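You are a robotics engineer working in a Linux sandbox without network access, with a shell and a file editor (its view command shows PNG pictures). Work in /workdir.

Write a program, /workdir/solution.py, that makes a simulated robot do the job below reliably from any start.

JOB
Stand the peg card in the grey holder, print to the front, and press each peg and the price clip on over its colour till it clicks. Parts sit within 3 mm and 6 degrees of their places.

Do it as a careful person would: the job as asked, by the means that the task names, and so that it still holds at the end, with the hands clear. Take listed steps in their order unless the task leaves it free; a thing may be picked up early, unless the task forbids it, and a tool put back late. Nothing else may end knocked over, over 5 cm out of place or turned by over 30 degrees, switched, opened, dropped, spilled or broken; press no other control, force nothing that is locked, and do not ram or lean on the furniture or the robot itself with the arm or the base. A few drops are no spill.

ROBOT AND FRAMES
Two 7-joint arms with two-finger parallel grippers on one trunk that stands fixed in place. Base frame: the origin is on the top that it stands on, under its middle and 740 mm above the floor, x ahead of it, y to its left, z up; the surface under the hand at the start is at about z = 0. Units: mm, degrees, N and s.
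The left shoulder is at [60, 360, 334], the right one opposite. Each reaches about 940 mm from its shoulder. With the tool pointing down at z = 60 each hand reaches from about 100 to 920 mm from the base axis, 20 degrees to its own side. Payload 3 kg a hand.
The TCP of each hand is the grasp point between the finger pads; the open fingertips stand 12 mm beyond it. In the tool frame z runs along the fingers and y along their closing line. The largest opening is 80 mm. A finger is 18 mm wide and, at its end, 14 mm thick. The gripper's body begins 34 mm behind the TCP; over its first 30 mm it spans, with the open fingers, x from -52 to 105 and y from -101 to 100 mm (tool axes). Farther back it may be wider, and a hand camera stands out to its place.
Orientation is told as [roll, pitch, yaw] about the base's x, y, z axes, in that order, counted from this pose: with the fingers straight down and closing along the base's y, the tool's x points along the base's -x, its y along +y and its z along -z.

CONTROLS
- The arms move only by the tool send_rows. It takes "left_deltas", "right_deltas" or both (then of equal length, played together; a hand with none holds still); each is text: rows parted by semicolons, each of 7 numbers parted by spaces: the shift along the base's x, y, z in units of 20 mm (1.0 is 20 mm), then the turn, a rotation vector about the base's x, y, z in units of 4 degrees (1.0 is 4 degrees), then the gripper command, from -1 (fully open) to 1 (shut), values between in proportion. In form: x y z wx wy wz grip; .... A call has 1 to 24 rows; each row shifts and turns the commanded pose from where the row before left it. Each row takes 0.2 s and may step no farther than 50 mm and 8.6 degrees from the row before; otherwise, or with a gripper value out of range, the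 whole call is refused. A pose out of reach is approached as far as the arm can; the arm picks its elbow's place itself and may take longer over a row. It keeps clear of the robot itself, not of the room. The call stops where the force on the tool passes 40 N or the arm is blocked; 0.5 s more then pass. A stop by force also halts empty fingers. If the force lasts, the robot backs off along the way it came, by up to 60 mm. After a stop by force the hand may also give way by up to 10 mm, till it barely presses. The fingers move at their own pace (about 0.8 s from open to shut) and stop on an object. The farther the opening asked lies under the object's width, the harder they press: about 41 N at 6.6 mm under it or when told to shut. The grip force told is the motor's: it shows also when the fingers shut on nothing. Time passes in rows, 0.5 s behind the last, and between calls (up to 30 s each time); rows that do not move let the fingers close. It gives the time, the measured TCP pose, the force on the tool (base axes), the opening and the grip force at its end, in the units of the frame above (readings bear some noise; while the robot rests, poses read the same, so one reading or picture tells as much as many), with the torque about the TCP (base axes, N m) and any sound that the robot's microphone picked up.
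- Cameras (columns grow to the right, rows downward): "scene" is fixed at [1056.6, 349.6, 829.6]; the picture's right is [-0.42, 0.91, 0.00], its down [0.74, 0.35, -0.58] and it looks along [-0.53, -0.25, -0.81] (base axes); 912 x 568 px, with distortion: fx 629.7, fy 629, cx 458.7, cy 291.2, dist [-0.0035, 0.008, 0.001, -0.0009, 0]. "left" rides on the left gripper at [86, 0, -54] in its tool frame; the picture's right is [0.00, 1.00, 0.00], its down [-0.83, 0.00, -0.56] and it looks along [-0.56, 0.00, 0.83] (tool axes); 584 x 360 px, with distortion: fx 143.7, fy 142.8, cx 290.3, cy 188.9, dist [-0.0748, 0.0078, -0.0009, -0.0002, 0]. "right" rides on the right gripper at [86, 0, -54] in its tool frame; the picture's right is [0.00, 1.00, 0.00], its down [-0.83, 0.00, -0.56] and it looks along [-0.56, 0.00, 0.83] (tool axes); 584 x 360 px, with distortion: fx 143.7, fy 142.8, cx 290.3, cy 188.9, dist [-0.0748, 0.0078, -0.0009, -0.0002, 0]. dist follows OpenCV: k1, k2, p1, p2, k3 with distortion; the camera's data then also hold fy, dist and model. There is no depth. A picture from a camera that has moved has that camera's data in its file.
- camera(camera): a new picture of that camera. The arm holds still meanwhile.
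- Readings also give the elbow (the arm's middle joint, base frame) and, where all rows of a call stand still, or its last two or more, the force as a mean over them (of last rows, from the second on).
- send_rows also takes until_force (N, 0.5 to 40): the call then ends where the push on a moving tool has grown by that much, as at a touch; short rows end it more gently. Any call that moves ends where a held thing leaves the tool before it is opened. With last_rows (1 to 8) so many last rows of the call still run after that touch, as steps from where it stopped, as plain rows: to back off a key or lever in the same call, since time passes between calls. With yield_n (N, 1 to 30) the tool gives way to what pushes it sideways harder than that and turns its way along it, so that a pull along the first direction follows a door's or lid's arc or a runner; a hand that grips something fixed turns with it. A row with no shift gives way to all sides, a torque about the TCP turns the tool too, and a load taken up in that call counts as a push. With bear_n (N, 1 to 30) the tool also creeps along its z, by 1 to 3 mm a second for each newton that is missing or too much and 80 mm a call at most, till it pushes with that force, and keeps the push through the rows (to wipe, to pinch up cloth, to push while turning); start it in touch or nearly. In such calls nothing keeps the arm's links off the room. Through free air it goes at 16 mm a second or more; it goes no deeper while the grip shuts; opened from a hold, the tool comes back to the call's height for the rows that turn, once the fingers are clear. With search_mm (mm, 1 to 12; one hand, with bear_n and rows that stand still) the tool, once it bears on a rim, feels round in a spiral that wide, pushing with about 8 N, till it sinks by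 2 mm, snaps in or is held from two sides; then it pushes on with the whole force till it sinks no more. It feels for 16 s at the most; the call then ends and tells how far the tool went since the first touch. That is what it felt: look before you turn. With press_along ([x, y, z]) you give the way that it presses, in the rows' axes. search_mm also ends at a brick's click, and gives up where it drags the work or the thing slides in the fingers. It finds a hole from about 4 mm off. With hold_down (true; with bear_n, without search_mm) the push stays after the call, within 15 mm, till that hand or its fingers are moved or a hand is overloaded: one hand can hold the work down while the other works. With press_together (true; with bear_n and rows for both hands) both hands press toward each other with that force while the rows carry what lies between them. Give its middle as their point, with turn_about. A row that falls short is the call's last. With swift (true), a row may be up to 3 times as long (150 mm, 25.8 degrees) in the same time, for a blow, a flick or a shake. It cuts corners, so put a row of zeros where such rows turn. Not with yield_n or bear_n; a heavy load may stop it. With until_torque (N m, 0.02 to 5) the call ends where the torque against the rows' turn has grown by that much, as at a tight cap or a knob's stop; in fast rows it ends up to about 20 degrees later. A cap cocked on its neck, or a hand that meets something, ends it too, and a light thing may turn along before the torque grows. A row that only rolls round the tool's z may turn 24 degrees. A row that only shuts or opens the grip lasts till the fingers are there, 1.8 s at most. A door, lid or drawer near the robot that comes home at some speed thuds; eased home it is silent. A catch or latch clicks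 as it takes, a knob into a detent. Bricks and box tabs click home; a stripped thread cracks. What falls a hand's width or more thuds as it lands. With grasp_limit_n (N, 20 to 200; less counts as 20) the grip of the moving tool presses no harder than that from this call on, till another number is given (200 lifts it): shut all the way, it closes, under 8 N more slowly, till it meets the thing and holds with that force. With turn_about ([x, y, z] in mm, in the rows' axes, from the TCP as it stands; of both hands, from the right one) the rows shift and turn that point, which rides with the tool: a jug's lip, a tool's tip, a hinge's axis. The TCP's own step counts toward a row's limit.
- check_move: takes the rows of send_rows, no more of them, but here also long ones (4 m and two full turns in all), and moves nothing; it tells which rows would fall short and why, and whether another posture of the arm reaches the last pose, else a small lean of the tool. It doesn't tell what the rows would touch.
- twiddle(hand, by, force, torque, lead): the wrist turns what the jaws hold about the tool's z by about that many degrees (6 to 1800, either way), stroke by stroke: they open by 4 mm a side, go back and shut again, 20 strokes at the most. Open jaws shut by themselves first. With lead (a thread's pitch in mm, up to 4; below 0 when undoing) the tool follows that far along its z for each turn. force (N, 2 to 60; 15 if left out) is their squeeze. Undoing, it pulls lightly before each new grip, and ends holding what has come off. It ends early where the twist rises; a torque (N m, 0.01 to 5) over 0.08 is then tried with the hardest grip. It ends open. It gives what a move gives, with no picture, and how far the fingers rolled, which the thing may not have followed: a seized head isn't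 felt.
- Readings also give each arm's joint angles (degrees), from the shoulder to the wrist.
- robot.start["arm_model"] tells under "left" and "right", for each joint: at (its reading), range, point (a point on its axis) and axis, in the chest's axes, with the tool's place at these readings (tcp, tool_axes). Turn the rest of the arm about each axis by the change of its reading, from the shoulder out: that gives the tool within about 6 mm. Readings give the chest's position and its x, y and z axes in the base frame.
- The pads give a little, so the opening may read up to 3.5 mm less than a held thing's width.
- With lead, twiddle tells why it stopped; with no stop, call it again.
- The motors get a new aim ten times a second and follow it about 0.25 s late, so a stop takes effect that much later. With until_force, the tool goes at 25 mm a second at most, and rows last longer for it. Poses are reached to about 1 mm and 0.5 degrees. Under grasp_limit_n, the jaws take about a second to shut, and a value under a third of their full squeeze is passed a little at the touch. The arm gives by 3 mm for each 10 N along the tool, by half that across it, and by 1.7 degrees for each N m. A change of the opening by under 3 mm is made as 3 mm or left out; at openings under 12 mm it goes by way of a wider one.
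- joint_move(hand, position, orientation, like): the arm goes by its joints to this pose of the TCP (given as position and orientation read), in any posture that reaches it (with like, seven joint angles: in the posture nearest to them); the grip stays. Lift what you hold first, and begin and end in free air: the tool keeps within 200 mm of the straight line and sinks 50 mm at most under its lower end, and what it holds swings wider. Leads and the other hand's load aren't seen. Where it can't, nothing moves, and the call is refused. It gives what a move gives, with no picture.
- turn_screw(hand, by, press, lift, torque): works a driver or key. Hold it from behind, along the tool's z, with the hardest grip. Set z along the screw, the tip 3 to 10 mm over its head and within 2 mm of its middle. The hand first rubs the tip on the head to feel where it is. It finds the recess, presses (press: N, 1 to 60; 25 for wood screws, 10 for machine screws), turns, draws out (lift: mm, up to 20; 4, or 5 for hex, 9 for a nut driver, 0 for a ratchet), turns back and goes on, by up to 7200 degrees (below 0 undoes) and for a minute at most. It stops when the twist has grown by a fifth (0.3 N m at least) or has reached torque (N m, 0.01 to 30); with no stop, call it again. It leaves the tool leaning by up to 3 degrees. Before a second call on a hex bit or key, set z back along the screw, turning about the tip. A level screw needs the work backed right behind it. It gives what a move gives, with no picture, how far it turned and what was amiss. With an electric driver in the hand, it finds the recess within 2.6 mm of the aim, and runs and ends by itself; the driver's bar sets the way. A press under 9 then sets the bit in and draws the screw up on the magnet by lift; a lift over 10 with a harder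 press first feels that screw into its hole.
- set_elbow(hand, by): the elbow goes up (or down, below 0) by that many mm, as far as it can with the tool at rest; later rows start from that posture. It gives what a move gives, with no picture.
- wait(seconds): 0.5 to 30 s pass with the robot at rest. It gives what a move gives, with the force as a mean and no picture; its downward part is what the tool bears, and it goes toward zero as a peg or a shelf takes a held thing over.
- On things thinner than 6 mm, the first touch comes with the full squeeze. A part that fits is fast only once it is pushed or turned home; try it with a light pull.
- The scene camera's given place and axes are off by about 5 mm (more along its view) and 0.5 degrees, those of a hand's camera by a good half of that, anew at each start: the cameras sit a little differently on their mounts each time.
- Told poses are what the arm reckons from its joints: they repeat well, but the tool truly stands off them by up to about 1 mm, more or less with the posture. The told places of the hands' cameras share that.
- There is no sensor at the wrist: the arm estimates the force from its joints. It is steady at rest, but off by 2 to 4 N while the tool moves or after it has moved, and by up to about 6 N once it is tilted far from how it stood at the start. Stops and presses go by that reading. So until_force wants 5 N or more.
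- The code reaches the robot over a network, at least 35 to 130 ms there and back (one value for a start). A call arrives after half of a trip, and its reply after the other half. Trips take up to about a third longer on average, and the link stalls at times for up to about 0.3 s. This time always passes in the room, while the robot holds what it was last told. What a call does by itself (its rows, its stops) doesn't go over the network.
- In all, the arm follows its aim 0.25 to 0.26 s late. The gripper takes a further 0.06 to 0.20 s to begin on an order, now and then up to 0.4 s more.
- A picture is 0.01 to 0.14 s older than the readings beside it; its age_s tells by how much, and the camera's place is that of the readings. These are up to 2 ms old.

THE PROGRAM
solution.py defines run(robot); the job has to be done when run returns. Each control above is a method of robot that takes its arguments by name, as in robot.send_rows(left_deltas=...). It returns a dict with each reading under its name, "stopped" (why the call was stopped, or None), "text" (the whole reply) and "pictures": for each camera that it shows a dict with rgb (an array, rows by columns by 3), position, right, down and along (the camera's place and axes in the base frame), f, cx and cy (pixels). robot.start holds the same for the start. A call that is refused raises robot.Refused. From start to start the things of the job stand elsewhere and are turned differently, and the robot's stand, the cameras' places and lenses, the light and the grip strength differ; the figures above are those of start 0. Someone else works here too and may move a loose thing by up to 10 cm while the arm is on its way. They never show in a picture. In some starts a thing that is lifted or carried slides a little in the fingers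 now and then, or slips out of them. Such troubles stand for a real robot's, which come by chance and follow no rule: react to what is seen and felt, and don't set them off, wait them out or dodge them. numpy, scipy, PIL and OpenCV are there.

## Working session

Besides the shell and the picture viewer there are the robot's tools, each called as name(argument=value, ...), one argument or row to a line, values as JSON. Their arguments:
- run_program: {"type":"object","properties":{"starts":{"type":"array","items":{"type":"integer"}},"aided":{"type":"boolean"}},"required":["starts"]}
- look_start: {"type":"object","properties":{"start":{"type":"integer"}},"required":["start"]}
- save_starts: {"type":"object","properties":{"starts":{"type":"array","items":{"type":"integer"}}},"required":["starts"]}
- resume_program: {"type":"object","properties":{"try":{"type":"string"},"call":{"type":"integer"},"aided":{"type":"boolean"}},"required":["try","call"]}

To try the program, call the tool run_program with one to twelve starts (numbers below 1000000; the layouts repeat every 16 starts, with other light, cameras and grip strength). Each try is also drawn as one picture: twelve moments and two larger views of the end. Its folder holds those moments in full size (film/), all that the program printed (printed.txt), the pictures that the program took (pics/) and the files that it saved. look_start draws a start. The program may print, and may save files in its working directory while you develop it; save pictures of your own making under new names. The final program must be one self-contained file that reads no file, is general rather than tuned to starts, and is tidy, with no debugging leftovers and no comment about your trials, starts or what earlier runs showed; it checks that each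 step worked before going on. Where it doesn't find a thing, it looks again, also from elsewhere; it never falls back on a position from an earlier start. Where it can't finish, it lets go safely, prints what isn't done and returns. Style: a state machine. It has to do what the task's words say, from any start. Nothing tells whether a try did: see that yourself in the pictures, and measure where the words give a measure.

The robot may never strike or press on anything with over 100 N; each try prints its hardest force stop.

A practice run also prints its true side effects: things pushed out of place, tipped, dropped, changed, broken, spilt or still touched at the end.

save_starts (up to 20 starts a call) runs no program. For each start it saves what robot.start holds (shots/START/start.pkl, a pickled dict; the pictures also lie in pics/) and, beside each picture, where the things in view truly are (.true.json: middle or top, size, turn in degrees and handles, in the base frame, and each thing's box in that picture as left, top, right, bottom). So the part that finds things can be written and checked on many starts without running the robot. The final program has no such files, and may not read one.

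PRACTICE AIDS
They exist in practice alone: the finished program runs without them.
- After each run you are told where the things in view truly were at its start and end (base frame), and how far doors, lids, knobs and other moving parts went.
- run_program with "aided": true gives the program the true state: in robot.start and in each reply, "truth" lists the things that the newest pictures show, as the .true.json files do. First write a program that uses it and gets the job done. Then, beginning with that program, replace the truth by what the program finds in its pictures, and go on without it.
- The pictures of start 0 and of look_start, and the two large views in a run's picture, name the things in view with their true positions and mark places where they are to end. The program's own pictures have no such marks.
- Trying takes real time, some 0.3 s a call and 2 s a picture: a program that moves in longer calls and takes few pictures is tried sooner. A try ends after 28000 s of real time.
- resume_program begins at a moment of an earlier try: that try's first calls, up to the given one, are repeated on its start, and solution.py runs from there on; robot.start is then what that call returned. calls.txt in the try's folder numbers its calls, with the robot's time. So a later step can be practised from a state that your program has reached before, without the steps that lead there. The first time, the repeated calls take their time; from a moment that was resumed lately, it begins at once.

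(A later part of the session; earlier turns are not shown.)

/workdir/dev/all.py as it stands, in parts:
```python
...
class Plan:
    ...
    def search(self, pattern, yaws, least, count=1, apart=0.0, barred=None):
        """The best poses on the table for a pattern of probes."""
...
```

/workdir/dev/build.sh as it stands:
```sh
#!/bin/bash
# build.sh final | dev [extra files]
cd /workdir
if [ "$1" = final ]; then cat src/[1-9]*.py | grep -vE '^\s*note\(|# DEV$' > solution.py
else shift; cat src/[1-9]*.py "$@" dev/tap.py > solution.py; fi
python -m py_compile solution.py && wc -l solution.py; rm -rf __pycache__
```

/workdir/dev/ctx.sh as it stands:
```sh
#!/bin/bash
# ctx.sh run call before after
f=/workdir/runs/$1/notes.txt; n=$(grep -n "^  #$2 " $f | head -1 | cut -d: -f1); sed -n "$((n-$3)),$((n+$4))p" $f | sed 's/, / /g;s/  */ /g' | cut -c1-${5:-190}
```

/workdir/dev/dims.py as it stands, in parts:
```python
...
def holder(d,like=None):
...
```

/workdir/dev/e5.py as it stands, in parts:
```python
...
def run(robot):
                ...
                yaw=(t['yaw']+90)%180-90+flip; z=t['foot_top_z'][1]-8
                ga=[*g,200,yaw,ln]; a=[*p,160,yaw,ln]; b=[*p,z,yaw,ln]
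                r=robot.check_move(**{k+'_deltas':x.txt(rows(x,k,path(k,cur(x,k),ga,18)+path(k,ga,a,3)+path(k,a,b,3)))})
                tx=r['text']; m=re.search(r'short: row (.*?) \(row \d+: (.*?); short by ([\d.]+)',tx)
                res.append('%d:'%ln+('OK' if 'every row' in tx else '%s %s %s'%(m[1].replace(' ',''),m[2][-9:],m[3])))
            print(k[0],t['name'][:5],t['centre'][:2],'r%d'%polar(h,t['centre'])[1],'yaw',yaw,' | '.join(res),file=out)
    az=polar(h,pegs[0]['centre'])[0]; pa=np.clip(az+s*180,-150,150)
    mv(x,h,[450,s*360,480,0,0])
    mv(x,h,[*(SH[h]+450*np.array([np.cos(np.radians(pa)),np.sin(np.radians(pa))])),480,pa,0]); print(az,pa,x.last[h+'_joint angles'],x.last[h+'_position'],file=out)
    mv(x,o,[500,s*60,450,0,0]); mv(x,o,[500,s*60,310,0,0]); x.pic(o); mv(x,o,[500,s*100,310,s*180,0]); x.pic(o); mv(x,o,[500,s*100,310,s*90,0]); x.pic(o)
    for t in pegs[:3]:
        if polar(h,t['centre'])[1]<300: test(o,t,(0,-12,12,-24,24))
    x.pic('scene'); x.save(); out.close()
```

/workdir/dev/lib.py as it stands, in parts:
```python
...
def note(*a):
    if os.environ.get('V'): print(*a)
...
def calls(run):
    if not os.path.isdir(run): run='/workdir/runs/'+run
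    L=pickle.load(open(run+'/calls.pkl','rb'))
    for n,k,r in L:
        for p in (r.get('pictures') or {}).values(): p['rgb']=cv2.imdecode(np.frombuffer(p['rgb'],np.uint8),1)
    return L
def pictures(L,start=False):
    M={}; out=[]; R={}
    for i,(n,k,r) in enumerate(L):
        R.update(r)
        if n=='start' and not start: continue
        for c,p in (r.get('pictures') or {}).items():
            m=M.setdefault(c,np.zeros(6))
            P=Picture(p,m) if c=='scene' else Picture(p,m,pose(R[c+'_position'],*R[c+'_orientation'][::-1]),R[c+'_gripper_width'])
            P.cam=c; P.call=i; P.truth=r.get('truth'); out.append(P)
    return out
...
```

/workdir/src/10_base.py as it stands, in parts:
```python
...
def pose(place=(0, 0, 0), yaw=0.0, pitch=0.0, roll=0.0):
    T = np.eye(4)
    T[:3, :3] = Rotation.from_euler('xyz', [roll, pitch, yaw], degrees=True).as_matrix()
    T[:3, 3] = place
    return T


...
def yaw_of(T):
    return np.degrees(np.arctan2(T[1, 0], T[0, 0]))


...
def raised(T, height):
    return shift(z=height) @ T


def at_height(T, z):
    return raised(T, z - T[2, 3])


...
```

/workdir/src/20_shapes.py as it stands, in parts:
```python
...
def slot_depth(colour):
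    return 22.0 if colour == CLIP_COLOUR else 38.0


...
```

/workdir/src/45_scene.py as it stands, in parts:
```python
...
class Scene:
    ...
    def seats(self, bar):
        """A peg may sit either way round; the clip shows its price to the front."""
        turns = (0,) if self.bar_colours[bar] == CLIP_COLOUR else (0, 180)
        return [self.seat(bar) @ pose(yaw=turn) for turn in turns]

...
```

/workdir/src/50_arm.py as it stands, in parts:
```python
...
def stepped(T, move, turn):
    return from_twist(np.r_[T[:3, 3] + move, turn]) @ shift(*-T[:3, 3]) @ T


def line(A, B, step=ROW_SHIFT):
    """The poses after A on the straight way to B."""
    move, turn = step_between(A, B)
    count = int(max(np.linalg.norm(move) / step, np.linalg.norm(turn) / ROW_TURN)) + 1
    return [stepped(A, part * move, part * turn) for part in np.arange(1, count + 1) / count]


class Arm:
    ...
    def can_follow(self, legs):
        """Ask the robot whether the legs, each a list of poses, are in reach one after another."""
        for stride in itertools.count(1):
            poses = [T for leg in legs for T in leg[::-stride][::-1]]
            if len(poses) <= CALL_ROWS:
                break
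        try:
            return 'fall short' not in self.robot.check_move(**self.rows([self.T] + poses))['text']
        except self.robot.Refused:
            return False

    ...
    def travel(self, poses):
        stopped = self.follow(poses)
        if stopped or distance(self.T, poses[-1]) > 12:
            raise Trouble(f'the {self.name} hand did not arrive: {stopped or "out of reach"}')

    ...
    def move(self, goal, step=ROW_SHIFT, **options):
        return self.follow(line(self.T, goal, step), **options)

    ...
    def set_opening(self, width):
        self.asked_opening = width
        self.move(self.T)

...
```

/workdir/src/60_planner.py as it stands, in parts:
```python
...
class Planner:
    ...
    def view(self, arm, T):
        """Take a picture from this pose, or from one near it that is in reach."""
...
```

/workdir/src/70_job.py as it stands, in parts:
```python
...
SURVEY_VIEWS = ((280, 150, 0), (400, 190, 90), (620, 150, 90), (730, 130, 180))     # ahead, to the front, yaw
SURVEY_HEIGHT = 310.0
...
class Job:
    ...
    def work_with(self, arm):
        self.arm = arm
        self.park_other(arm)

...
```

run_program(
  starts=[100002,200014,300008,400001,500006,600009,700010,800015],
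  aided=true,
)

```text
start 100002: the program ran to its end; ended at 724 s after 801 calls; force stops 0; side effects: none; picture: runs/016_start100002/film.png
truly, at the start (base frame, mm): peg card middle [482.0, -21.0, 65.0], turned 0.0 degrees; red peg middle [339.0, -255.0, 46.0], turned 28.0 degrees; yellow peg middle [181.0, -341.0, 46.0], turned 28.0 degrees; green peg middle [618.0, -201.0, 46.0], turned 5.0 degrees; blue peg middle [547.0, -207.0, 46.0], turned 5.0 degrees; red peg middle [654.0, -197.0, 46.0], turned 5.0 degrees; yellow peg middle [276.0, -289.0, 46.0], turned 28.0 degrees; green peg middle [212.0, -324.0, 46.0], turned 28.0 degrees; blue peg middle [511.0, -211.0, 46.0], turned 5.0 degrees; red peg middle [582.0, -204.0, 46.0], turned 5.0 degrees; yellow peg middle [244.0, -307.0, 46.0], turned 28.0 degrees; green peg middle [690.0, -194.0, 46.0], turned 5.0 degrees; blue peg middle [307.0, -272.0, 46.0], turned 28.0 degrees; price clip middle [706.0, -105.0, 38.0], turned 26.0 degrees; leaflet middle [508.0, 187.0, 133.0], turned 10.0 degrees; peg rail middle [260.0, -298.0, 15.0], turned 28.0 degrees
truly, at the end (base frame, mm): peg card middle [451.0, -100.0, 63.0], turned 0.0 degrees; red peg middle [318.0, -100.0, 110.0], turned 0.0 degrees; yellow peg middle [181.0, -341.0, 46.0], turned 28.0 degrees; green peg middle [442.0, -100.0, 109.0], turned 0.0 degrees; blue peg middle [549.0, -100.0, 110.0], turned 0.0 degrees; red peg middle [401.0, -100.0, 109.0], turned 0.0 degrees; yellow peg middle [339.0, -100.0, 109.0], turned 0.0 degrees; green peg middle [527.0, -100.0, 109.0], turned 1.0 degrees; blue peg middle [380.0, -100.0, 109.0], turned 0.0 degrees; red peg middle [486.0, -100.0, 109.0], turned 0.0 degrees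; yellow peg middle [422.0, -100.0, 109.0], turned 0.0 degrees; green peg middle [360.0, -100.0, 109.0], turned 0.0 degrees; blue peg middle [465.0, -100.0, 109.0], turned 0.0 degrees; price clip middle [579.0, -100.0, 117.0], turned 0.0 degrees; leaflet middle [508.0, 187.0, 133.0], turned 10.0 degrees
stand_card: the card does not go into the holder
take_part: no yellow part is in sight and in reach
take_part: no yellow part is in sight and in reach
take_part: no yellow part is in sight and in reach
take_part: no yellow part is in sight and in reach
take_part: no yellow part is in sight and in reach
Not done: no part sits clicked and straight over bar 10 (yellow).

start 200014: the program ran to its end; ended at 490 s after 414 calls; force stops 0; side effects: none; picture: runs/016_start200014/film.png
truly, at the start (base frame, mm): peg card middle [600.0, -18.0, 65.0], turned -176.0 degrees; red peg middle [619.0, 160.0, 46.0], turned -151.0 degrees; yellow peg middle [777.0, 246.0, 46.0], turned -151.0 degrees; green peg middle [240.0, 236.0, 46.0], turned 142.0 degrees; blue peg middle [297.0, 192.0, 46.0], turned 142.0 degrees; red peg middle [211.0, 258.0, 46.0], turned 142.0 degrees; yellow peg middle [682.0, 194.0, 46.0], turned -151.0 degrees; green peg middle [746.0, 229.0, 46.0], turned -151.0 degrees; blue peg middle [325.0, 170.0, 46.0], turned 142.0 degrees; red peg middle [268.0, 214.0, 46.0], turned 142.0 degrees; yellow peg middle [714.0, 212.0, 46.0], turned -151.0 degrees; green peg middle [183.0, 280.0, 46.0], turned 142.0 degrees; blue peg middle [651.0, 177.0, 46.0], turned -151.0 degrees; price clip middle [229.0, 78.0, 38.0], turned 171.0 degrees; card rest middle [600.0, -18.0, 14.0], turned -176.0 degrees; leaflet middle [373.0,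 -209.0, 133.0], turned 173.0 degrees
truly, at the end (base frame, mm): peg card middle [499.0, 50.0, 63.0], turned -180.0 degrees; red peg middle [632.0, 50.0, 109.0], turned -180.0 degrees; yellow peg middle [612.0, 50.0, 109.0], turned -180.0 degrees; green peg middle [507.0, 50.0, 109.0], turned -179.0 degrees; blue peg middle [402.0, 50.0, 109.0], turned 180.0 degrees; red peg middle [464.0, 50.0, 109.0], turned 0.0 degrees; yellow peg middle [444.0, 50.0, 109.0], turned -180.0 degrees; green peg middle [590.0, 50.0, 109.0], turned -180.0 degrees; blue peg middle [485.0, 50.0, 109.0], turned 180.0 degrees; red peg middle [548.0, 50.0, 109.0], turned -180.0 degrees; yellow peg middle [527.0, 50.0, 109.0], turned 180.0 degrees; green peg middle [423.0, 50.0, 109.0], turned 0.0 degrees; blue peg middle [569.0, 50.0, 109.0], turned -180.0 degrees; price clip middle [371.0, 50.0, 117.0], turned -180.0 degrees; leaflet middle [373.0, -209.0, 133.0], turned 173.0 degrees
slide_on: the left hand has no free way

start 300008: the program ran to its end; ended at 719 s after 770 calls; force stops 1, the hardest at 41 N; side effects: none; picture: runs/016_start300008/film.png
truly, at the start (base frame, mm): peg card middle [578.0, 8.0, 65.0], turned -1.0 degrees; red peg middle [331.0, -298.0, 46.0], turned -32.0 degrees; yellow peg middle [178.0, -203.0, 46.0], turned -32.0 degrees; green peg middle [675.0, -194.0, 46.0], turned -7.0 degrees; blue peg middle [603.0, -186.0, 46.0], turned -7.0 degrees; red peg middle [710.0, -198.0, 46.0], turned -7.0 degrees; yellow peg middle [270.0, -260.0, 46.0], turned -32.0 degrees; green peg middle [209.0, -222.0, 46.0], turned -32.0 degrees; blue peg middle [567.0, -181.0, 46.0], turned -7.0 degrees; red peg middle [639.0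, -190.0, 46.0], turned -7.0 degrees; yellow peg middle [240.0, -241.0, 46.0], turned -32.0 degrees; green peg middle [746.0, -202.0, 46.0], turned -7.0 degrees; blue peg middle [301.0, -279.0, 46.0], turned -32.0 degrees; price clip middle [788.0, 6.0, 38.0], turned -28.0 degrees; card rest middle [578.0, 8.0, 14.0], turned -1.0 degrees; clip rail middle [788.0, 6.0, 15.0], turned -28.0 degrees
truly, at the end (base frame, mm): peg card middle [501.0, -100.0, 63.0], turned 0.0 degrees; red peg middle [452.0, -100.0, 109.0], turned 0.0 degrees; yellow peg middle [178.0, -203.0, 46.0], turned -32.0 degrees; green peg middle [494.0, -100.0, 109.0], turned 0.0 degrees; blue peg middle [598.0, -100.0, 109.0], turned 0.0 degrees; red peg middle [368.0, -100.0, 109.0], turned 0.0 degrees; yellow peg middle [388.0, -100.0, 109.0], turned -1.0 degrees; green peg middle [577.0, -100.0, 109.0], turned 0.0 degrees; blue peg middle [515.0, -100.0, 109.0], turned 0.0 degrees; red peg middle [535.0, -100.0, 109.0], turned 0.0 degrees; yellow peg middle [473.0, -100.0, 109.0], turned 0.0 degrees; green peg middle [410.0, -100.0, 109.0], turned 0.0 degrees; blue peg middle [431.0, -100.0, 109.0], turned 0.0 degrees; price clip middle [629.0, -100.0, 117.0], turned 0.0 degrees; leaflet middle [391.0, 170.0, 133.0], turned -5.0 degrees
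take_part: no yellow part is in sight and in reach
take_part: no yellow part is in sight and in reach
take_part: no yellow part is in sight and in reach
take_part: no yellow part is in sight and in reach
take_part: no yellow part is in sight and in reach
Not done: no part sits clicked and straight over bar 10 (yellow).

start 400001: the program ran to its end; ended at 573 s after 423 calls; force stops 0; side effects: none; picture: runs/016_start400001/film.png
truly, at the start (base frame, mm): peg card middle [526.0, 59.0, 65.0], turned 5.0 degrees; red peg middle [288.0, -172.0, 46.0], turned 5.0 degrees; yellow peg middle [109.0, -187.0, 46.0], turned 5.0 degrees; green peg middle [732.0, -201.0, 46.0], turned -26.0 degrees; blue peg middle [667.0, -169.0, 46.0], turned -26.0 degrees; red peg middle [764.0, -217.0, 46.0], turned -26.0 degrees; yellow peg middle [216.0, -178.0, 46.0], turned 5.0 degrees; green peg middle [145.0, -184.0, 46.0], turned 5.0 degrees; blue peg middle [635.0, -153.0, 46.0], turned -26.0 degrees; red peg middle [700.0, -185.0, 46.0], turned -26.0 degrees; yellow peg middle [181.0, -181.0, 46.0], turned 5.0 degrees; green peg middle [796.0, -233.0, 46.0], turned -26.0 degrees; blue peg middle [252.0, -175.0, 46.0], turned 5.0 degrees; price clip middle [826.0, 38.0, 38.0], turned 4.0 degrees; leaflet middle [575.0, 235.0, 133.0], turned -7.0 degrees; card rest middle [526.0, 59.0, 14.0], turned 5.0 degrees
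truly, at the end (base frame, mm): peg card middle [500.0, -50.0, 63.0], turned 0.0 degrees; red peg middle [534.0, -50.0, 109.0], turned 0.0 degrees; yellow peg middle [555.0, -50.0, 110.0], turned 0.0 degrees; green peg middle [407.0, -50.0, 109.0], turned 0.0 degrees; blue peg middle [428.0, -50.0, 109.0], turned 1.0 degrees; red peg middle [450.0, -50.0, 109.0], turned 0.0 degrees; yellow peg middle [387.0, -50.0, 109.0], turned 1.0 degrees; green peg middle [576.0, -50.0, 109.0], turned 1.0 degrees; blue peg middle [596.0, -50.0, 110.0], turned 0.0 degrees; red peg middle [366.0, -50.0, 109.0], turned 1.0 degrees; yellow peg middle [471.0, -50.0, 109.0], turned 0.0 degrees; green peg middle [491.0, -50.0, 109.0], turned 0.0 degrees; blue peg middle [512.0, -50.0, 109.0], turned 0.0 degrees; price clip middle [628.0, -50.0, 117.0], turned 0.0 degrees; leaflet middle [575.0, 235.0, 133.0], turned -7.0 degrees

start 500006: the program ran to its end; ended at 485 s after 403 calls; force stops 0; side effects: peg is still touched; picture: runs/016_start500006/film.png
truly, at the start (base frame, mm): peg card middle [476.0, 40.0, 65.0], turned 1.0 degrees; red peg middle [402.0, -269.0, 46.0], turned -4.0 degrees; yellow peg middle [223.0, -255.0, 46.0], turned -4.0 degrees; green peg middle [709.0, -145.0, 46.0], turned -11.0 degrees; blue peg middle [639.0, -131.0, 46.0], turned -11.0 degrees; red peg middle [745.0, -152.0, 46.0], turned -11.0 degrees; yellow peg middle [330.0, -263.0, 46.0], turned -4.0 degrees; green peg middle [259.0, -258.0, 46.0], turned -4.0 degrees; blue peg middle [603.0, -124.0, 46.0], turned -11.0 degrees; red peg middle [674.0, -138.0, 46.0], turned -11.0 degrees; yellow peg middle [294.0, -261.0, 46.0], turned -4.0 degrees; green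 peg middle [780.0, -159.0, 46.0], turned -11.0 degrees; blue peg middle [366.0, -266.0, 46.0], turned -4.0 degrees; price clip middle [754.0, 18.0, 38.0], turned -10.0 degrees; leaflet middle [545.0, 321.0, 133.0], turned -1.0 degrees; card rest middle [476.0, 40.0, 14.0], turned 1.0 degrees
truly, at the end (base frame, mm): peg card middle [500.0, -51.0, 63.0], turned 0.0 degrees; red peg middle [367.0, -53.0, 109.0], turned 0.0 degrees; yellow peg middle [556.0, -53.0, 109.0], turned 0.0 degrees; green peg middle [409.0, -53.0, 109.0], turned 0.0 degrees; blue peg middle [514.0, -53.0, 109.0], turned 0.0 degrees; red peg middle [535.0, -53.0, 109.0], turned 0.0 degrees; yellow peg middle [388.0, -53.0, 109.0], turned 0.0 degrees; green peg middle [577.0, -53.0, 109.0], turned 0.0 degrees; blue peg middle [439.0, -360.0, 684.0], turned -90.0 degrees; red peg middle [451.0, -53.0, 109.0], turned 0.0 degrees; yellow peg middle [472.0, -53.0, 109.0], turned 0.0 degrees; green peg middle [493.0, -53.0, 109.0], turned 0.0 degrees; blue peg middle [429.0, -53.0, 109.0], turned -1.0 degrees; price clip middle [754.0, 18.0, 38.0], turned -10.0 degrees; leaflet middle [545.0, 321.0, 133.0], turned -1.0 degrees
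stand_card: the card does not go into the holder
slide_on: the blue peg does not slide on
slide_on: the blue peg does not slide on
slide_on: the blue peg does not slide on
slide_on: the blue peg does not slide on
slide_on: the blue peg does not slide on
slide_on: the blue peg does not slide on
slide_on: the blue peg does not slide on
slide_on: the blue peg does not slide on
slide_on: the blue peg does not slide on
Not done: no part sits clicked and straight over bar 12 (blue).
Not done: no part sits clicked and straight over bar 13 (orange).

start 600009: the program ran to its end; ended at 475 s after 406 calls; force stops 0; side effects: none; picture: runs/016_start600009/film.png
truly, at the start (base frame, mm): peg card middle [445.0, 74.0, 65.0], turned 2.0 degrees; red peg middle [331.0, -204.0, 46.0], turned -15.0 degrees; yellow peg middle [156.0, -158.0, 46.0], turned -15.0 degrees; green peg middle [733.0, -148.0, 46.0], turned 12.0 degrees; blue peg middle [662.0, -163.0, 46.0], turned 12.0 degrees; red peg middle [768.0, -141.0, 46.0], turned 12.0 degrees; yellow peg middle [261.0, -185.0, 46.0], turned -15.0 degrees; green peg middle [191.0, -167.0, 46.0], turned -15.0 degrees; blue peg middle [627.0, -171.0, 46.0], turned 12.0 degrees; red peg middle [697.0, -156.0, 46.0], turned 12.0 degrees; yellow peg middle [226.0, -176.0, 46.0], turned -15.0 degrees; green peg middle [803.0, -133.0, 46.0], turned 12.0 degrees; blue peg middle [296.0, -194.0, 46.0], turned -15.0 degrees; price clip middle [704.0, 13.0, 38.0], turned -15.0 degrees; leaflet middle [536.0, 273.0, 133.0], turned -4.0 degrees; clip rail middle [704.0, 13.0, 15.0], turned -15.0 degrees
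truly, at the end (base frame, mm): peg card middle [400.0, -50.0, 63.0], turned 0.0 degrees; red peg middle [350.0, -50.0, 109.0], turned 0.0 degrees; yellow peg middle [455.0, -50.0, 109.0], turned 0.0 degrees; green peg middle [308.0, -50.0, 109.0], turned 0.0 degrees; blue peg middle [496.0, -50.0, 109.0], turned 0.0 degrees; red peg middle [267.0, -50.0, 109.0], turned 0.0 degrees; yellow peg middle [287.0, -50.0, 109.0], turned 0.0 degrees; green peg middle [476.0, -50.0, 109.0], turned 1.0 degrees; blue peg middle [413.0, -50.0, 109.0], turned 0.0 degrees; red peg middle [434.0, -50.0, 109.0], turned 1.0 degrees; yellow peg middle [371.0, -50.0, 109.0], turned -1.0 degrees; green peg middle [393.0, -50.0, 110.0], turned 0.0 degrees; blue peg middle [329.0, -50.0, 109.0], turned 0.0 degrees; price clip middle [528.0, -50.0, 117.0], turned 0.0 degrees; leaflet middle [536.0, 273.0, 133.0], turned -4.0 degrees

start 700010: the program ran to its end; ended at 468 s after 386 calls; force stops 0; side effects: none; picture: runs/016_start700010/film.png
truly, at the start (base frame, mm): peg card middle [391.0, 23.0, 65.0], turned -5.0 degrees; red peg middle [361.0, -151.0, 46.0], turned 5.0 degrees; yellow peg middle [182.0, -168.0, 46.0], turned 5.0 degrees; green peg middle [807.0, -155.0, 46.0], turned -11.0 degrees; blue peg middle [737.0, -141.0, 46.0], turned -11.0 degrees; red peg middle [843.0, -162.0, 46.0], turned -11.0 degrees; yellow peg middle [290.0, -158.0, 46.0], turned 5.0 degrees; green peg middle [218.0, -165.0, 46.0], turned 5.0 degrees; blue peg middle [701.0, -134.0, 46.0], turned -11.0 degrees; red peg middle [772.0, -148.0, 46.0], turned -11.0 degrees; yellow peg middle [254.0, -162.0, 46.0], turned 5.0 degrees; green peg middle [878.0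, -169.0, 46.0], turned -11.0 degrees; blue peg middle [326.0, -155.0, 46.0], turned 5.0 degrees; price clip middle [667.0, 46.0, 38.0], turned 34.0 degrees; clip rail middle [667.0, 46.0, 15.0], turned 34.0 degrees; leaflet middle [434.0, 249.0, 133.0], turned 4.0 degrees
truly, at the end (base frame, mm): peg card middle [501.0, -50.0, 63.0], turned 0.0 degrees; red peg middle [534.0, -50.0, 109.0], turned -180.0 degrees; yellow peg middle [556.0, -50.0, 109.0], turned 0.0 degrees; green peg middle [409.0, -50.0, 109.0], turned 0.0 degrees; blue peg middle [514.0, -50.0, 109.0], turned 0.0 degrees; red peg middle [452.0, -50.0, 109.0], turned 0.0 degrees; yellow peg middle [389.0, -50.0, 109.0], turned 0.0 degrees; green peg middle [493.0, -50.0, 109.0], turned 0.0 degrees; blue peg middle [430.0, -50.0, 109.0], turned 0.0 degrees; red peg middle [368.0, -50.0, 109.0], turned 0.0 degrees; yellow peg middle [472.0, -50.0, 109.0], turned 0.0 degrees; green peg middle [578.0, -50.0, 109.0], turned 0.0 degrees; blue peg middle [599.0, -50.0, 109.0], turned 0.0 degrees; price clip middle [629.0, -50.0, 117.0], turned 0.0 degrees; leaflet middle [434.0, 249.0, 133.0], turned 4.0 degrees

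start 800015: the program ran to its end; ended at 441 s after 387 calls; force stops 0; side effects: none; picture: runs/016_start800015/film.png
truly, at the start (base frame, mm): peg card middle [443.0, 57.0, 65.0], turned -20.0 degrees; red peg middle [384.0, -172.0, 46.0], turned 13.0 degrees; yellow peg middle [208.0, -213.0, 46.0], turned 13.0 degrees; green peg middle [709.0, -185.0, 46.0], turned 12.0 degrees; blue peg middle [639.0, -200.0, 46.0], turned 12.0 degrees; red peg middle [744.0, -178.0, 46.0], turned 12.0 degrees; yellow peg middle [313.0, -189.0, 46.0], turned 13.0 degrees; green peg middle [243.0, -205.0, 46.0], turned 13.0 degrees; blue peg middle [603.0, -208.0, 46.0], turned 12.0 degrees; red peg middle [674.0, -193.0, 46.0], turned 12.0 degrees; yellow peg middle [278.0, -197.0, 46.0], turned 13.0 degrees; green peg middle [779.0, -170.0, 46.0], turned 12.0 degrees; blue peg middle [348.0, -180.0, 46.0], turned 13.0 degrees; price clip middle [788.0, 42.0, 38.0], turned 27.0 degrees; clip rail middle [788.0, 42.0, 15.0], turned 27.0 degrees; leaflet middle [466.0, 317.0, 133.0], turned -19.0 degrees
truly, at the end (base frame, mm): peg card middle [500.0, -50.0, 63.0], turned 0.0 degrees; red peg middle [449.0, -50.0, 109.0], turned 0.0 degrees; yellow peg middle [554.0, -50.0, 109.0], turned 0.0 degrees; green peg middle [407.0, -50.0, 109.0], turned 0.0 degrees; blue peg middle [596.0, -50.0, 109.0], turned 0.0 degrees; red peg middle [365.0, -50.0, 109.0], turned 0.0 degrees; yellow peg middle [386.0, -50.0, 109.0], turned 0.0 degrees; green peg middle [575.0, -50.0, 109.0], turned 0.0 degrees; blue peg middle [512.0, -50.0, 109.0], turned 0.0 degrees; red peg middle [533.0, -50.0, 109.0], turned 0.0 degrees; yellow peg middle [470.0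, -50.0, 109.0], turned 0.0 degrees; green peg middle [491.0, -50.0, 109.0], turned -1.0 degrees; blue peg middle [428.0, -50.0, 109.0], turned 0.0 degrees; price clip middle [628.0, -50.0, 117.0], turned 0.0 degrees; leaflet middle [466.0, 317.0, 133.0], turned -19.0 degrees
```

```bash
cd /workdir/dev && python rep.py 016 | awk '!(/no yellow/&&y++%5) && !(/does not slide/&&b++>0)'; c=$(python rep.py 016_start5 | grep 'does not slide' | head -1 | awk '{print substr($1,2)}'); ./ctx.sh 016_start500006 $c 24 14 150;  grep -B4 -A3 -E 'passes|40 N|limit' ../runs/016_start300008/notes.txt | grep -v check | cut -c1-200 | head -20
```

```text
016_start100002 L2 calls 801 surv 6 regrip 2 clicked 12 sup 0.84 worst [ 1.1  0.5 10.2  0.3  3.2  0.2] leansup 0.65 [('', 0.3)]
     #33 TROUBLE the card does not go into the holder
     #65 inhand 1.0 [-1.46  0.33  2.53  0.    0.85  0.  ] 1.26
     #162 inhand 1.0 [-1.37 -0.13  2.94  0.    0.21 -0.  ] 1.31
     #218 inhand 1.0 [  0.47  -0.     0.56  -0.   -13.05   0.  ] 3.05
     #436 inhand 1.0 [ 3.71  0.38 -2.79 -0.    1.55 -0.  ] 1.56
     #575 TROUBLE no yellow part is in sight and in reach
016_start200014 L14 calls 414 surv 1 regrip 1 clicked 13 sup 0.82 worst [0.7 0.4 0.5 0.2 1.3 0.1] leansup 0.76 [('', 0.31)]
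     #314 TROUBLE the left hand has no free way
     #372 inhand 1.0 [ 2.47  0.07 -2.19 -0.    5.97  0.  ] 1.33
016_start300008 L8 calls 770 surv 6 regrip 3 clicked 12 sup 0.77 worst [ 0.6  0.5 12.   0.2  2.   0.2] leansup 0.81 [('', -0.21)]
     #55 inhand 1.0 [-2.84  0.48  3.    0.   -0.4  -0.  ] 1.62
     #556 TROUBLE no yellow part is in sight and in reach
016_start400001 L1 calls 423 surv 2 regrip 0 clicked 13 sup 0.86 worst [1.1 0.5 0.5 0.4 1.6 0.3] leansup 0.66 [('', -0.03)]
     #153 inhand 1.0 [-3.09 -0.63  2.87 -0.   -0.46 -0.  ] 1.65
     #348 inhand 0.9 [ 4.85 -0.37 -3.29 -0.    1.01 -0.  ] 2.22
016_start500006 L6 calls 402 surv 1 regrip 0 clicked 0  leansup 0.7 []
     #32 TROUBLE the card does not go into the holder
     #338 inhand 1.0 [ 3.89 -0.   -3.87  0.    1.08  0.  ] 2.01
     #341 TROUBLE the blue peg does not slide on
     #401 REFUSED joint_move it found no way there; nothing moved
016_start600009 L9 calls 406 surv 1 regrip 1 clicked 13 sup 0.81 worst [0.7 0.7 0.7 0.4 1.9 0.2] leansup 0.83 [('', 0.12)]
     #56 inhand 1.0 [-2.31 -0.09  2.56 -0.    0.36 -0.  ] 1.42
     #207 inhand 1.0 [-0.94  0.19  3.85  0.    1.28  0.  ] 1.66
     #335 inhand 1.0 [ 4.07 -0.29 -3.04 -0.    1.68 -0.  ] 1.81
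     #362 inhand 1.0 [ 3.7   0.1  -2.99 -0.    5.42 -0.  ] 1.44
016_start700010 L10 calls 386 surv 1 regrip 0 clicked 13 sup 0.80 worst [0.7 0.4 0.4 0.3 2.1 0.2] leansup 0.88 [('', 0.13)]
016_start800015 L15 calls 387 surv 1 regrip 0 clicked 13 sup 0.83 worst [0.7 0.3 0.2 0.3 1.3 0.3] leansup 0.78 [('', 0.19)]
 #323 t400 r [576.9 -51.1 139.5] [0.0 25.0 -0.4] F [1.5 -1.8 13.6] w 16.8 45.4 
 #324 t401 r [576.3 -51.4 135.2] [0.1 25.0 -0.3] F [2.0 -1.0 12.4] w 16.8 45.5 snap 
 #325 t401 r [576.0 -51.8 134.1] [0.1 24.8 0.2] F [0.4 -1.7 14.7] w 16.8 45.1 
press snap -0.3 15
 #326 t402 r [576.1 -51.3 134.2] [-0.2 24.8 0.2] F [0.4 -1.6 4.7] w 16.8 44.6 
 #327 t404 r [576.2 -51.1 133.2] [-0.2 24.8 0.2] F [0.9 -1.6 1.4] w 32.9 0.1 
 #328 t405 r [576.1 -52.2 183.5] [-0.2 24.8 0.2] F [1.5 0.7 0.4] w 32.9 0.0 
STATE take_part 10
 #329 check every row is in reach
 #330 t410 r [604.1 -123.8 114.6] [0.1 0.2 79.2] F [0.7 0.3 1.5] w 23.8 0.0 
 #331 camera right
hover blue peg 1.0 [-0.13 1.24 0. -0. 0. -0.09] [ 0. 0. 71. 0. 0. 90.]
 #332 t412 r [603.6 -122.0 107.4] [0.1 0.2 79.2] F [1.1 0.1 1.6] w 23.8 0.1 
 #333 t413 r [603.5 -122.6 82.8] [-0.1 -0.2 78.7] F [0.4 0.8 0.8] w 23.8 0.1 {'until_force': 9} 
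 #334 t415 r [603.5 -122.7 82.8] [-0.1 -0.2 78.7] F [0.6 1.0 1.0] w 10.9 45.2 
 #335 t416 r [603.4 -123.3 114.3] [-0.2 -0.2 78.7] F [-0.1 0.6 1.0] w 10.9 44.3 
STATE slide_on 11
 #336 check every row is in reach
 #337 t419 r [598.1 -50.1 208.3] [0.2 -0.1 89.9] F [0.5 0.9 1.2] w 10.9 45.3 
 #338 camera right
inhand 1.0 [ 3.89 -0. -3.87 0. 1.08 0. ] 2.01
lean 0.93 [-0.7 0.46 -0. 0.01 -0. 0.25]
 #339 t420 r [597.6 -54.1 201.4] [0.0 -1.0 89.9] F [-0.2 0.8 1.0] w 10.9 44.8 
 #340 t421 r [596.8 -53.4 200.5] [0.0 -1.0 89.9] F [-0.5 0.3 1.0] w 10.9 45.7 
 #341 t423 r [596.8 -53.4 183.0] [-0.2 -1.2 90.3] F [0.4 0.5 1.5] w 10.9 44.9 {'until_force': 7} stopped in row 6 (right hand): the force on the tool 
slid [-0.35 0.42 -4.59]
TROUBLE the blue peg does not slide on
STATE recover 11
 #342 camera scene
 #343 t424 r [597.5 -53.5 218.9] [-0.2 -1.3 90.3] F [1.1 -0.5 1.1] w 10.9 45.0 
STATE slide_on 11
 #344 check every row is in reach
 #345 t426 r [597.1 -53.6 212.1] [-0.1 -0.9 90.0] F [0.8 0.7 0.8] w 10.9 45.5 
 #346 camera right
inhand 1.0 [ 1.74 0.11 -0.77 0. 0.98 -0. ] 0.53
lean 0.92 [-0.81 0.67 -0. 1.56 0. 0.31]
 #347 t428 r [597.2 -58.5 200.4] [0.2 -2.7 90.0] F [0.2 0.4 1.2] w 10.9 44.5 
 #348 t430 r [597.4 -57.8 183.6] [0.2 -2.7 90.0] F [0.0 0.3 2.1] w 10.9 45.0 {'until_force': 7} stopped in row 6 (right hand): the force on the tool c
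slid [-0.24 0.41 -3.83]
  #62 t89 r [369.9, -99.7, 137.1] [0.0, 0.6, -0.2] F [-1.1, -0.5, 3.3] w 15.8 45.1   
  #63 t90 r [369.3, -99.6, 136.4] [0.1, 0.3, -0.1] F [-8.3, -1.0, 13.5] w 15.8 44.5   
  #64 t91 r [369.4, -99.1, 136.4] [0.0, 0.4, -0.3] F [-14.8, -0.1, 22.0] w 15.8 44.8   
  #65 t92 r [370.1, -99.1, 135.3] [0.1, 0.2, -0.2] F [-19.9, -0.2, 30.0] w 15.8 44.8   
  #66 t93 r [369.9, -99.3, 135.0] [0.1, 0.3, -0.2] F [-4.9, -1.0, 7.7] w 15.8 45.1   stopped in row 1 (right hand): the force on the tool passed its limit at 41 N (the readings are from after the
press  3.9 8
  #67 t94 r [369.9, -99.3, 135.1] [0.2, 0.3, -0.2] F [-1.6, -0.3, 3.0] w 15.8 44.8   
  #68 t95 r [370.0, -99.3, 135.1] [0.2, 0.3, -0.2] F [-0.7, -0.4, 2.9] w 32.0 0.0   
```

```bash
cd /workdir/dev && cat > chk.py <<'E'
from lib import *
import re
L=pickle.load(open('/workdir/runs/%s/calls.pkl'%sys.argv[1],'rb')); a,b=int(sys.argv[2]),int(sys.argv[3])
R={}
for i,(n,k,r) in enumerate(L):
    R.update(r)
    if a<=i<=b:
        if n=='joint_move': print(i,n,k['hand'],r.get(k['hand']+'_joint angles'),r.get('refused'))
        if n!='check_move' or 'text' not in r: continue
        h=list(k)[0][:-7]
        T=pose(R[h+'_position'],*R[h+'_orientation'][::-1]); P=[]
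        for row in k[h+'_deltas'].split(';'):
            v=np.array(row.split(),float); T=stepped(T,v[:3]*20,v[3:6]*4); P.append(T)
        m=re.search(r'short: row (.*?) \(row (\d+): (.*?); short by ([\d.]+) mm and ([\d.]+) degrees(.*)',r['text'])
        print(i,h[0],len(P),P[-1][:3,3].round(),'yaw',round(yaw_of(P[-1])),'lean',round(-np.degrees(np.arcsin(P[-1][2,0]))),*(('|',m[1].replace(' ',''),P[int(m[2])-1][:3,3].round(),m[3][-12:],m[4],m[6][2:18]) if m else ['OK']))
E
grep -n -B60 'no yellow' ../runs/016_start100002/notes.txt | grep -E 'STATE|TROUBLE' | head -3; python chk.py 016_start100002 545 575; echo;  python chk.py 016_start300008 522 556
```

```text
645-STATE slide_on 12
655-STATE press_on 12
665-STATE take_part 12
545 l 21 [ 176. -341.   68.] yaw -151 lean 0 | 18,19,20,21 [ 187. -308.  149.] he other arm 47.0 no clear posture
546 l 20 [ 176. -341.   68.] yaw 29 lean 0 | 16,17,18,19,20 [ 223. -299.  201.] he other arm 6.0 no clear posture
547 l 18 [ 176. -341.   68.] yaw 29 lean 0 | 12,13,14,15,16,17,18 [ 206. -210.  287.] he other arm 35.0 no clear posture
548 l 22 [ 176. -341.   68.] yaw -151 lean 10 | 18,19,20,21,22 [ 223. -299.  201.] he other arm 19.0 no clear posture
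549 l 22 [ 176. -341.   68.] yaw -151 lean 10 | 18,19,20,21,22 [ 193. -275.  195.] he other arm 35.0 no clear posture
550 l 20 [ 176. -341.   68.] yaw 29 lean 10 | 17,18,19,20 [ 202. -320.  152.] he other arm 37.0 no clear posture
551 l 18 [ 176. -341.   68.] yaw 29 lean 10 | 12,13,14,15,16,17,18 [ 206. -210.  287.] he other arm 6.0 no clear posture
552 l 22 [ 176. -341.   68.] yaw -151 lean -10 | 20,21,22 [ 181. -341.  103.] he other arm 57.0 no clear posture
553 l 22 [ 176. -341.   68.] yaw -151 lean -10 | 19,21,22 [ 187. -308.  149.] he other arm 9.0 no clear posture
554 l 20 [ 176. -341.   68.] yaw 29 lean -10 | 16,17,18,19,20 [ 223. -299.  201.] he other arm 41.0 no clear posture
555 l 18 [ 176. -341.   68.] yaw 29 lean -10 | 11,12,13,14,15,16,17,18 [ 212. -177.  332.] he other arm 4.0 no clear posture
556 l 22 [ 176. -341.   68.] yaw -151 lean 18 | 18,19,20,21,22 [ 223. -299.  201.] he other arm 38.0 no clear posture
557 l 22 [ 176. -341.   68.] yaw -151 lean 18 | 17,18,19,20,21,22 [ 200. -242.  241.] he other arm 26.0 no clear posture
558 l 20 [ 176. -341.   68.] yaw 29 lean 18 | 18,19,20 [ 181. -341.  103.] he other arm 46.0 no clear posture
559 l 18 [ 176. -341.   68.] yaw 29 lean 18 | 13,14,15,16,17,18 [ 200. -242.  241.] he other arm 34.0 no clear posture
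560 l 22 [ 176. -341.   68.] yaw -151 lean -18 | 20,21,22 [ 181. -341.  103.] robot's body 8.0 no clear posture
561 l 22 [ 176. -341.   68.] yaw -151 lean -18 | 20,21,22 [ 181. -341.  103.] he other arm 47.0 no clear posture
562 l 20 [ 176. -341.   68.] yaw 29 lean -18 | 15,16,17,18,19,20 [ 245. -279.  250.] he other arm 11.0 no clear posture
563 l 18 [ 176. -341.   68.] yaw 29 lean -18 | 11,12,13,14,15,16,17,18 [ 212. -177.  332.] he other arm 21.0 no clear posture
564 l 23 [ 176. -341.   68.] yaw -151 lean 25 | 18,19,20,21,22,23 [ 245. -279.  250.] he other arm 9.0 no clear posture
565 l 23 [ 176. -341.   68.] yaw -151 lean 25 | 18,19,20,21,22,23 [ 200. -242.  241.] he other arm 54.0 no clear posture
566 l 20 [ 176. -341.   68.] yaw 29 lean 25 | 18,19,20 [ 181. -341.  103.] he other arm 18.0 no clear posture
567 l 18 [ 176. -341.   68.] yaw 29 lean 25 | 16,17,18 [ 181. -341.  103.] he other arm 26.0 no clear posture
568 l 23 [ 176. -341.   71.] yaw -151 lean 32 | 18,19,20,21,22,23 [ 245. -279.  251.] he other arm 28.0 no clear posture
569 l 23 [ 176. -341.   71.] yaw -151 lean 32 | 17,18,19,20,21,22,23 [ 206. -210.  288.] he other arm 20.0 no clear posture
570 l 20 [ 176. -341.   71.] yaw 29 lean 32 | 18,19,20 [ 181. -341.  106.] he other arm 9.0 no clear posture
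571 l 18 [ 176. -341.   71.] yaw 29 lean 32 | 16,17,18 [ 181. -341.  106.] robot's body 6.0 no clear posture
572 l 19 [ 176. -341.   80.] yaw -61 lean 0 | 16,17,18,19 [ 204. -319.  166.] he other arm 30.0 no clear posture
573 l 18 [ 176. -341.   80.] yaw -61 lean 0 | 12,13,14,15,16,17,18 [ 208. -201.  304.] he other arm 14.0 no clear posture
574 l 19 [ 176. -341.   80.] yaw 119 lean 0 | 16,17,18,19 [ 215. -308.  191.] he other arm 11.0 no clear posture
575 l 19 [ 176. -341.   80.] yaw 119 lean 0 | 15,16,17,18,19 [ 201. -236.  257.] he other arm 74.0 no clear posture

524 r 15 [ 490. -227.  420.] yaw 151 lean 0 OK
526 joint_move right [-11.0, -22.1, 40.5, 72.8, 17.1, 123.1, -16.3] None
527 l 18 [ 176. -207.   69.] yaw -32 lean 0 | 8,9,10,11,12,13,14,15,16,17,18 [ 361. -105.  470.] he other arm 40.0 no clear posture
528 l 18 [ 176. -207.   69.] yaw -32 lean 0 | 8,9,10,11,12,13,14,15,16,17,18 [308. -72. 470.] he other arm 57.0 no clear posture
529 l 24 [ 176. -207.   69.] yaw 148 lean 0 | 13,14,15,16,17,18,19,20,21,22,23,24 [368. -96. 470.] he other arm 32.0 no clear posture
530 l 24 [ 176. -207.   69.] yaw 148 lean 0 | 12,13,14,15,16,17,18,19,20,21,22,23,24 [344. -38. 470.] he other arm 8.0 no clear posture
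531 l 18 [ 176. -207.   69.] yaw -32 lean 10 | 8,9,10,11,12,13,14,15,16,17,18 [ 361. -105.  470.] he other arm 40.0 no clear posture
532 l 18 [ 176. -207.   69.] yaw -32 lean 10 | 8,9,10,11,12,13,14,15,16,17,18 [308. -72. 470.] he other arm 37.0 no clear posture
533 l 18 [ 176. -207.   69.] yaw 148 lean 10 | 9,10,11,12,13,14,15,16,17,18 [394. -64. 470.] he other arm 12.0 no clear posture
534 l 18 [ 176. -207.   69.] yaw 148 lean 10 | 9,10,11,12,13,14,15,16,17,18 [341. -42. 470.] he other arm 40.0 no clear posture
535 l 18 [ 176. -207.   69.] yaw -32 lean -10 | 8,9,10,11,12,13,14,15,16,17,18 [ 361. -105.  470.] he other arm 55.0 no clear posture
536 l 18 [ 176. -207.   69.] yaw -32 lean -10 | 8,9,10,11,12,13,14,15,16,17,18 [308. -72. 470.] he other arm 62.0 no clear posture
537 l 18 [ 176. -207.   69.] yaw 148 lean -10 | 10,11,12,13,14,15,16,17,18 [ 351. -116.  470.] he other arm 34.0 no clear posture
538 l 18 [ 176. -207.   69.] yaw 148 lean -10 | 10,11,12,13,14,15,16,17,18 [294. -84. 470.] he other arm 45.0 no clear posture
539 l 18 [ 176. -207.   69.] yaw -32 lean 18 | 8,9,10,11,12,13,14,15,16,17,18 [ 361. -105.  470.] he other arm 49.0 no clear posture
540 l 18 [ 176. -207.   69.] yaw -32 lean 18 | 8,9,10,11,12,13,14,15,16,17,18 [308. -72. 470.] he other arm 40.0 no clear posture
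541 l 18 [ 176. -207.   69.] yaw 148 lean 18 | 9,10,11,12,13,14,15,16,17,18 [391. -67. 470.] he other arm 46.0 no clear posture
542 l 18 [ 176. -207.   69.] yaw 148 lean 18 | 8,9,10,11,12,13,14,15,16,17,18 [377.   0. 470.] he other arm 7.0 no clear posture
543 l 18 [ 176. -207.   69.] yaw -32 lean -18 | 8,9,10,11,12,13,14,15,16,17,18 [ 361. -105.  470.] he other arm 64.0 no clear posture
544 l 18 [ 176. -207.   69.] yaw -32 lean -18 | 8,9,10,11,12,13,14,15,16,17,18 [308. -72. 470.] he other arm 71.0 no clear posture
545 l 18 [ 176. -207.   69.] yaw 148 lean -18 | 10,11,12,13,14,15,16,17,18 [ 350. -117.  470.] he other arm 32.0 no clear posture
546 l 18 [ 176. -207.   69.] yaw 148 lean -18 | 10,11,12,13,14,15,16,17,18 [292. -85. 470.] he other arm 20.0 no clear posture
547 l 18 [ 176. -207.   69.] yaw -32 lean 25 | 15,16,17,18 [ 197. -197.  160.] he other arm 37.0 no clear posture
548 l 18 [ 176. -207.   69.] yaw -32 lean 25 | 8,9,10,11,12,13,14,15,16,17,18 [308. -72. 470.] he other arm 30.0 no clear posture
549 l 19 [ 176. -207.   69.] yaw 148 lean 25 | 9,10,11,12,13,14,15,16,17,18,19 [423. -20. 470.] he other arm 10.0 no clear posture
550 l 19 [ 176. -207.   69.] yaw 148 lean 25 | 9,10,11,12,13,14,15,16,17,18,19 [374.  -4. 470.] he other arm 33.0 no clear posture
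551 l 18 [ 176. -207.   71.] yaw -32 lean 32 | 15,16,17,18 [ 197. -197.  162.] he other arm 17.0 no clear posture
552 l 18 [ 176. -207.   71.] yaw -32 lean 32 | 8,9,10,11,12,13,14,15,16,17,18 [308. -72. 470.] he other arm 30.0 no clear posture
553 l 19 [ 176. -207.   71.] yaw 148 lean 32 | 9,10,11,12,13,14,15,16,17,18,19 [420. -24. 470.] he other arm 32.0 no clear posture
554 l 19 [ 176. -207.   71.] yaw 148 lean 32 | 9,10,11,12,13,14,15,16,17,18,19 [370.  -8. 470.] he other arm 55.0 no clear posture
555 l 18 [ 176. -207.   80.] yaw -122 lean 0 | 8,9,10,11,12,13,14,15,16,17,18 [ 361. -105.  470.] he other arm 40.0 another posture 
556 l 18 [ 176. -207.   80.] yaw -122 lean 0 | 8,9,10,11,12,13,14,15,16,17,18 [304. -76. 470.] he other arm 63.0 another posture 
```

```bash
cd /workdir/dev && cat > e8.py <<'E'
class Drop(Job):
    n=0
    def options(self,bars):
        return super().options([[0,1,12,2,3,4,5][self.n]])
    def slide_on(self):
        arm,scene,held=self.arm,self.scene,self.arm.held
        rng=np.random.default_rng(int(abs(arm.T[0,3])*100))
        way=None
        for s in scene.seats(self.bar):
            way=way or self.planner.way(arm,raised(s@held.T,slot_depth(held.thing.colour)+25))
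        k=int(rng.integers(1,len(way)+1))
        arm.travel(way[:k]); arm.held=None; scene.waiting.remove(held.thing)
        arm.set_opening(36); arm.move(raised(arm.T,30))
        self.n+=1
        if self.n<7: return self.take_part
        self.work_with(self.front_arm); arm=self.arm; side=arm.side
        for x,y,yaw in SURVEY_VIEWS+((620,-40,90),(380,-40,60)):
            self.planner.view(arm,pose((x,side*y,SURVEY_HEIGHT),-side*yaw))
        self.robot.camera(camera='scene')
        if abs(scene.holder.T[0,3]-550)<5 and abs(scene.holder.T[1,3]+100)<5:
            arm.set_opening(20)
            for lean,yaw,x in ((44,0,570),(55,0,570),(70,0,570),(-25,0,620),(-46,0,620),(-60,0,620)):
                arm.travel(line(arm.T,pose((x,-330,170),yaw,lean)))
                arm.move(pose((x,-330,90),yaw,lean),20)
                arm.move(pose((x,-330,8),yaw,lean),2,until_force=6)
                note('TOUCH',lean,arm.T[2,3],arm.force)
                arm.move(at_height(arm.T,170))
        return None
def run(robot): Drop(robot).run()
E
./build.sh dev dev/e8.py
```

```text
1480 solution.py
```

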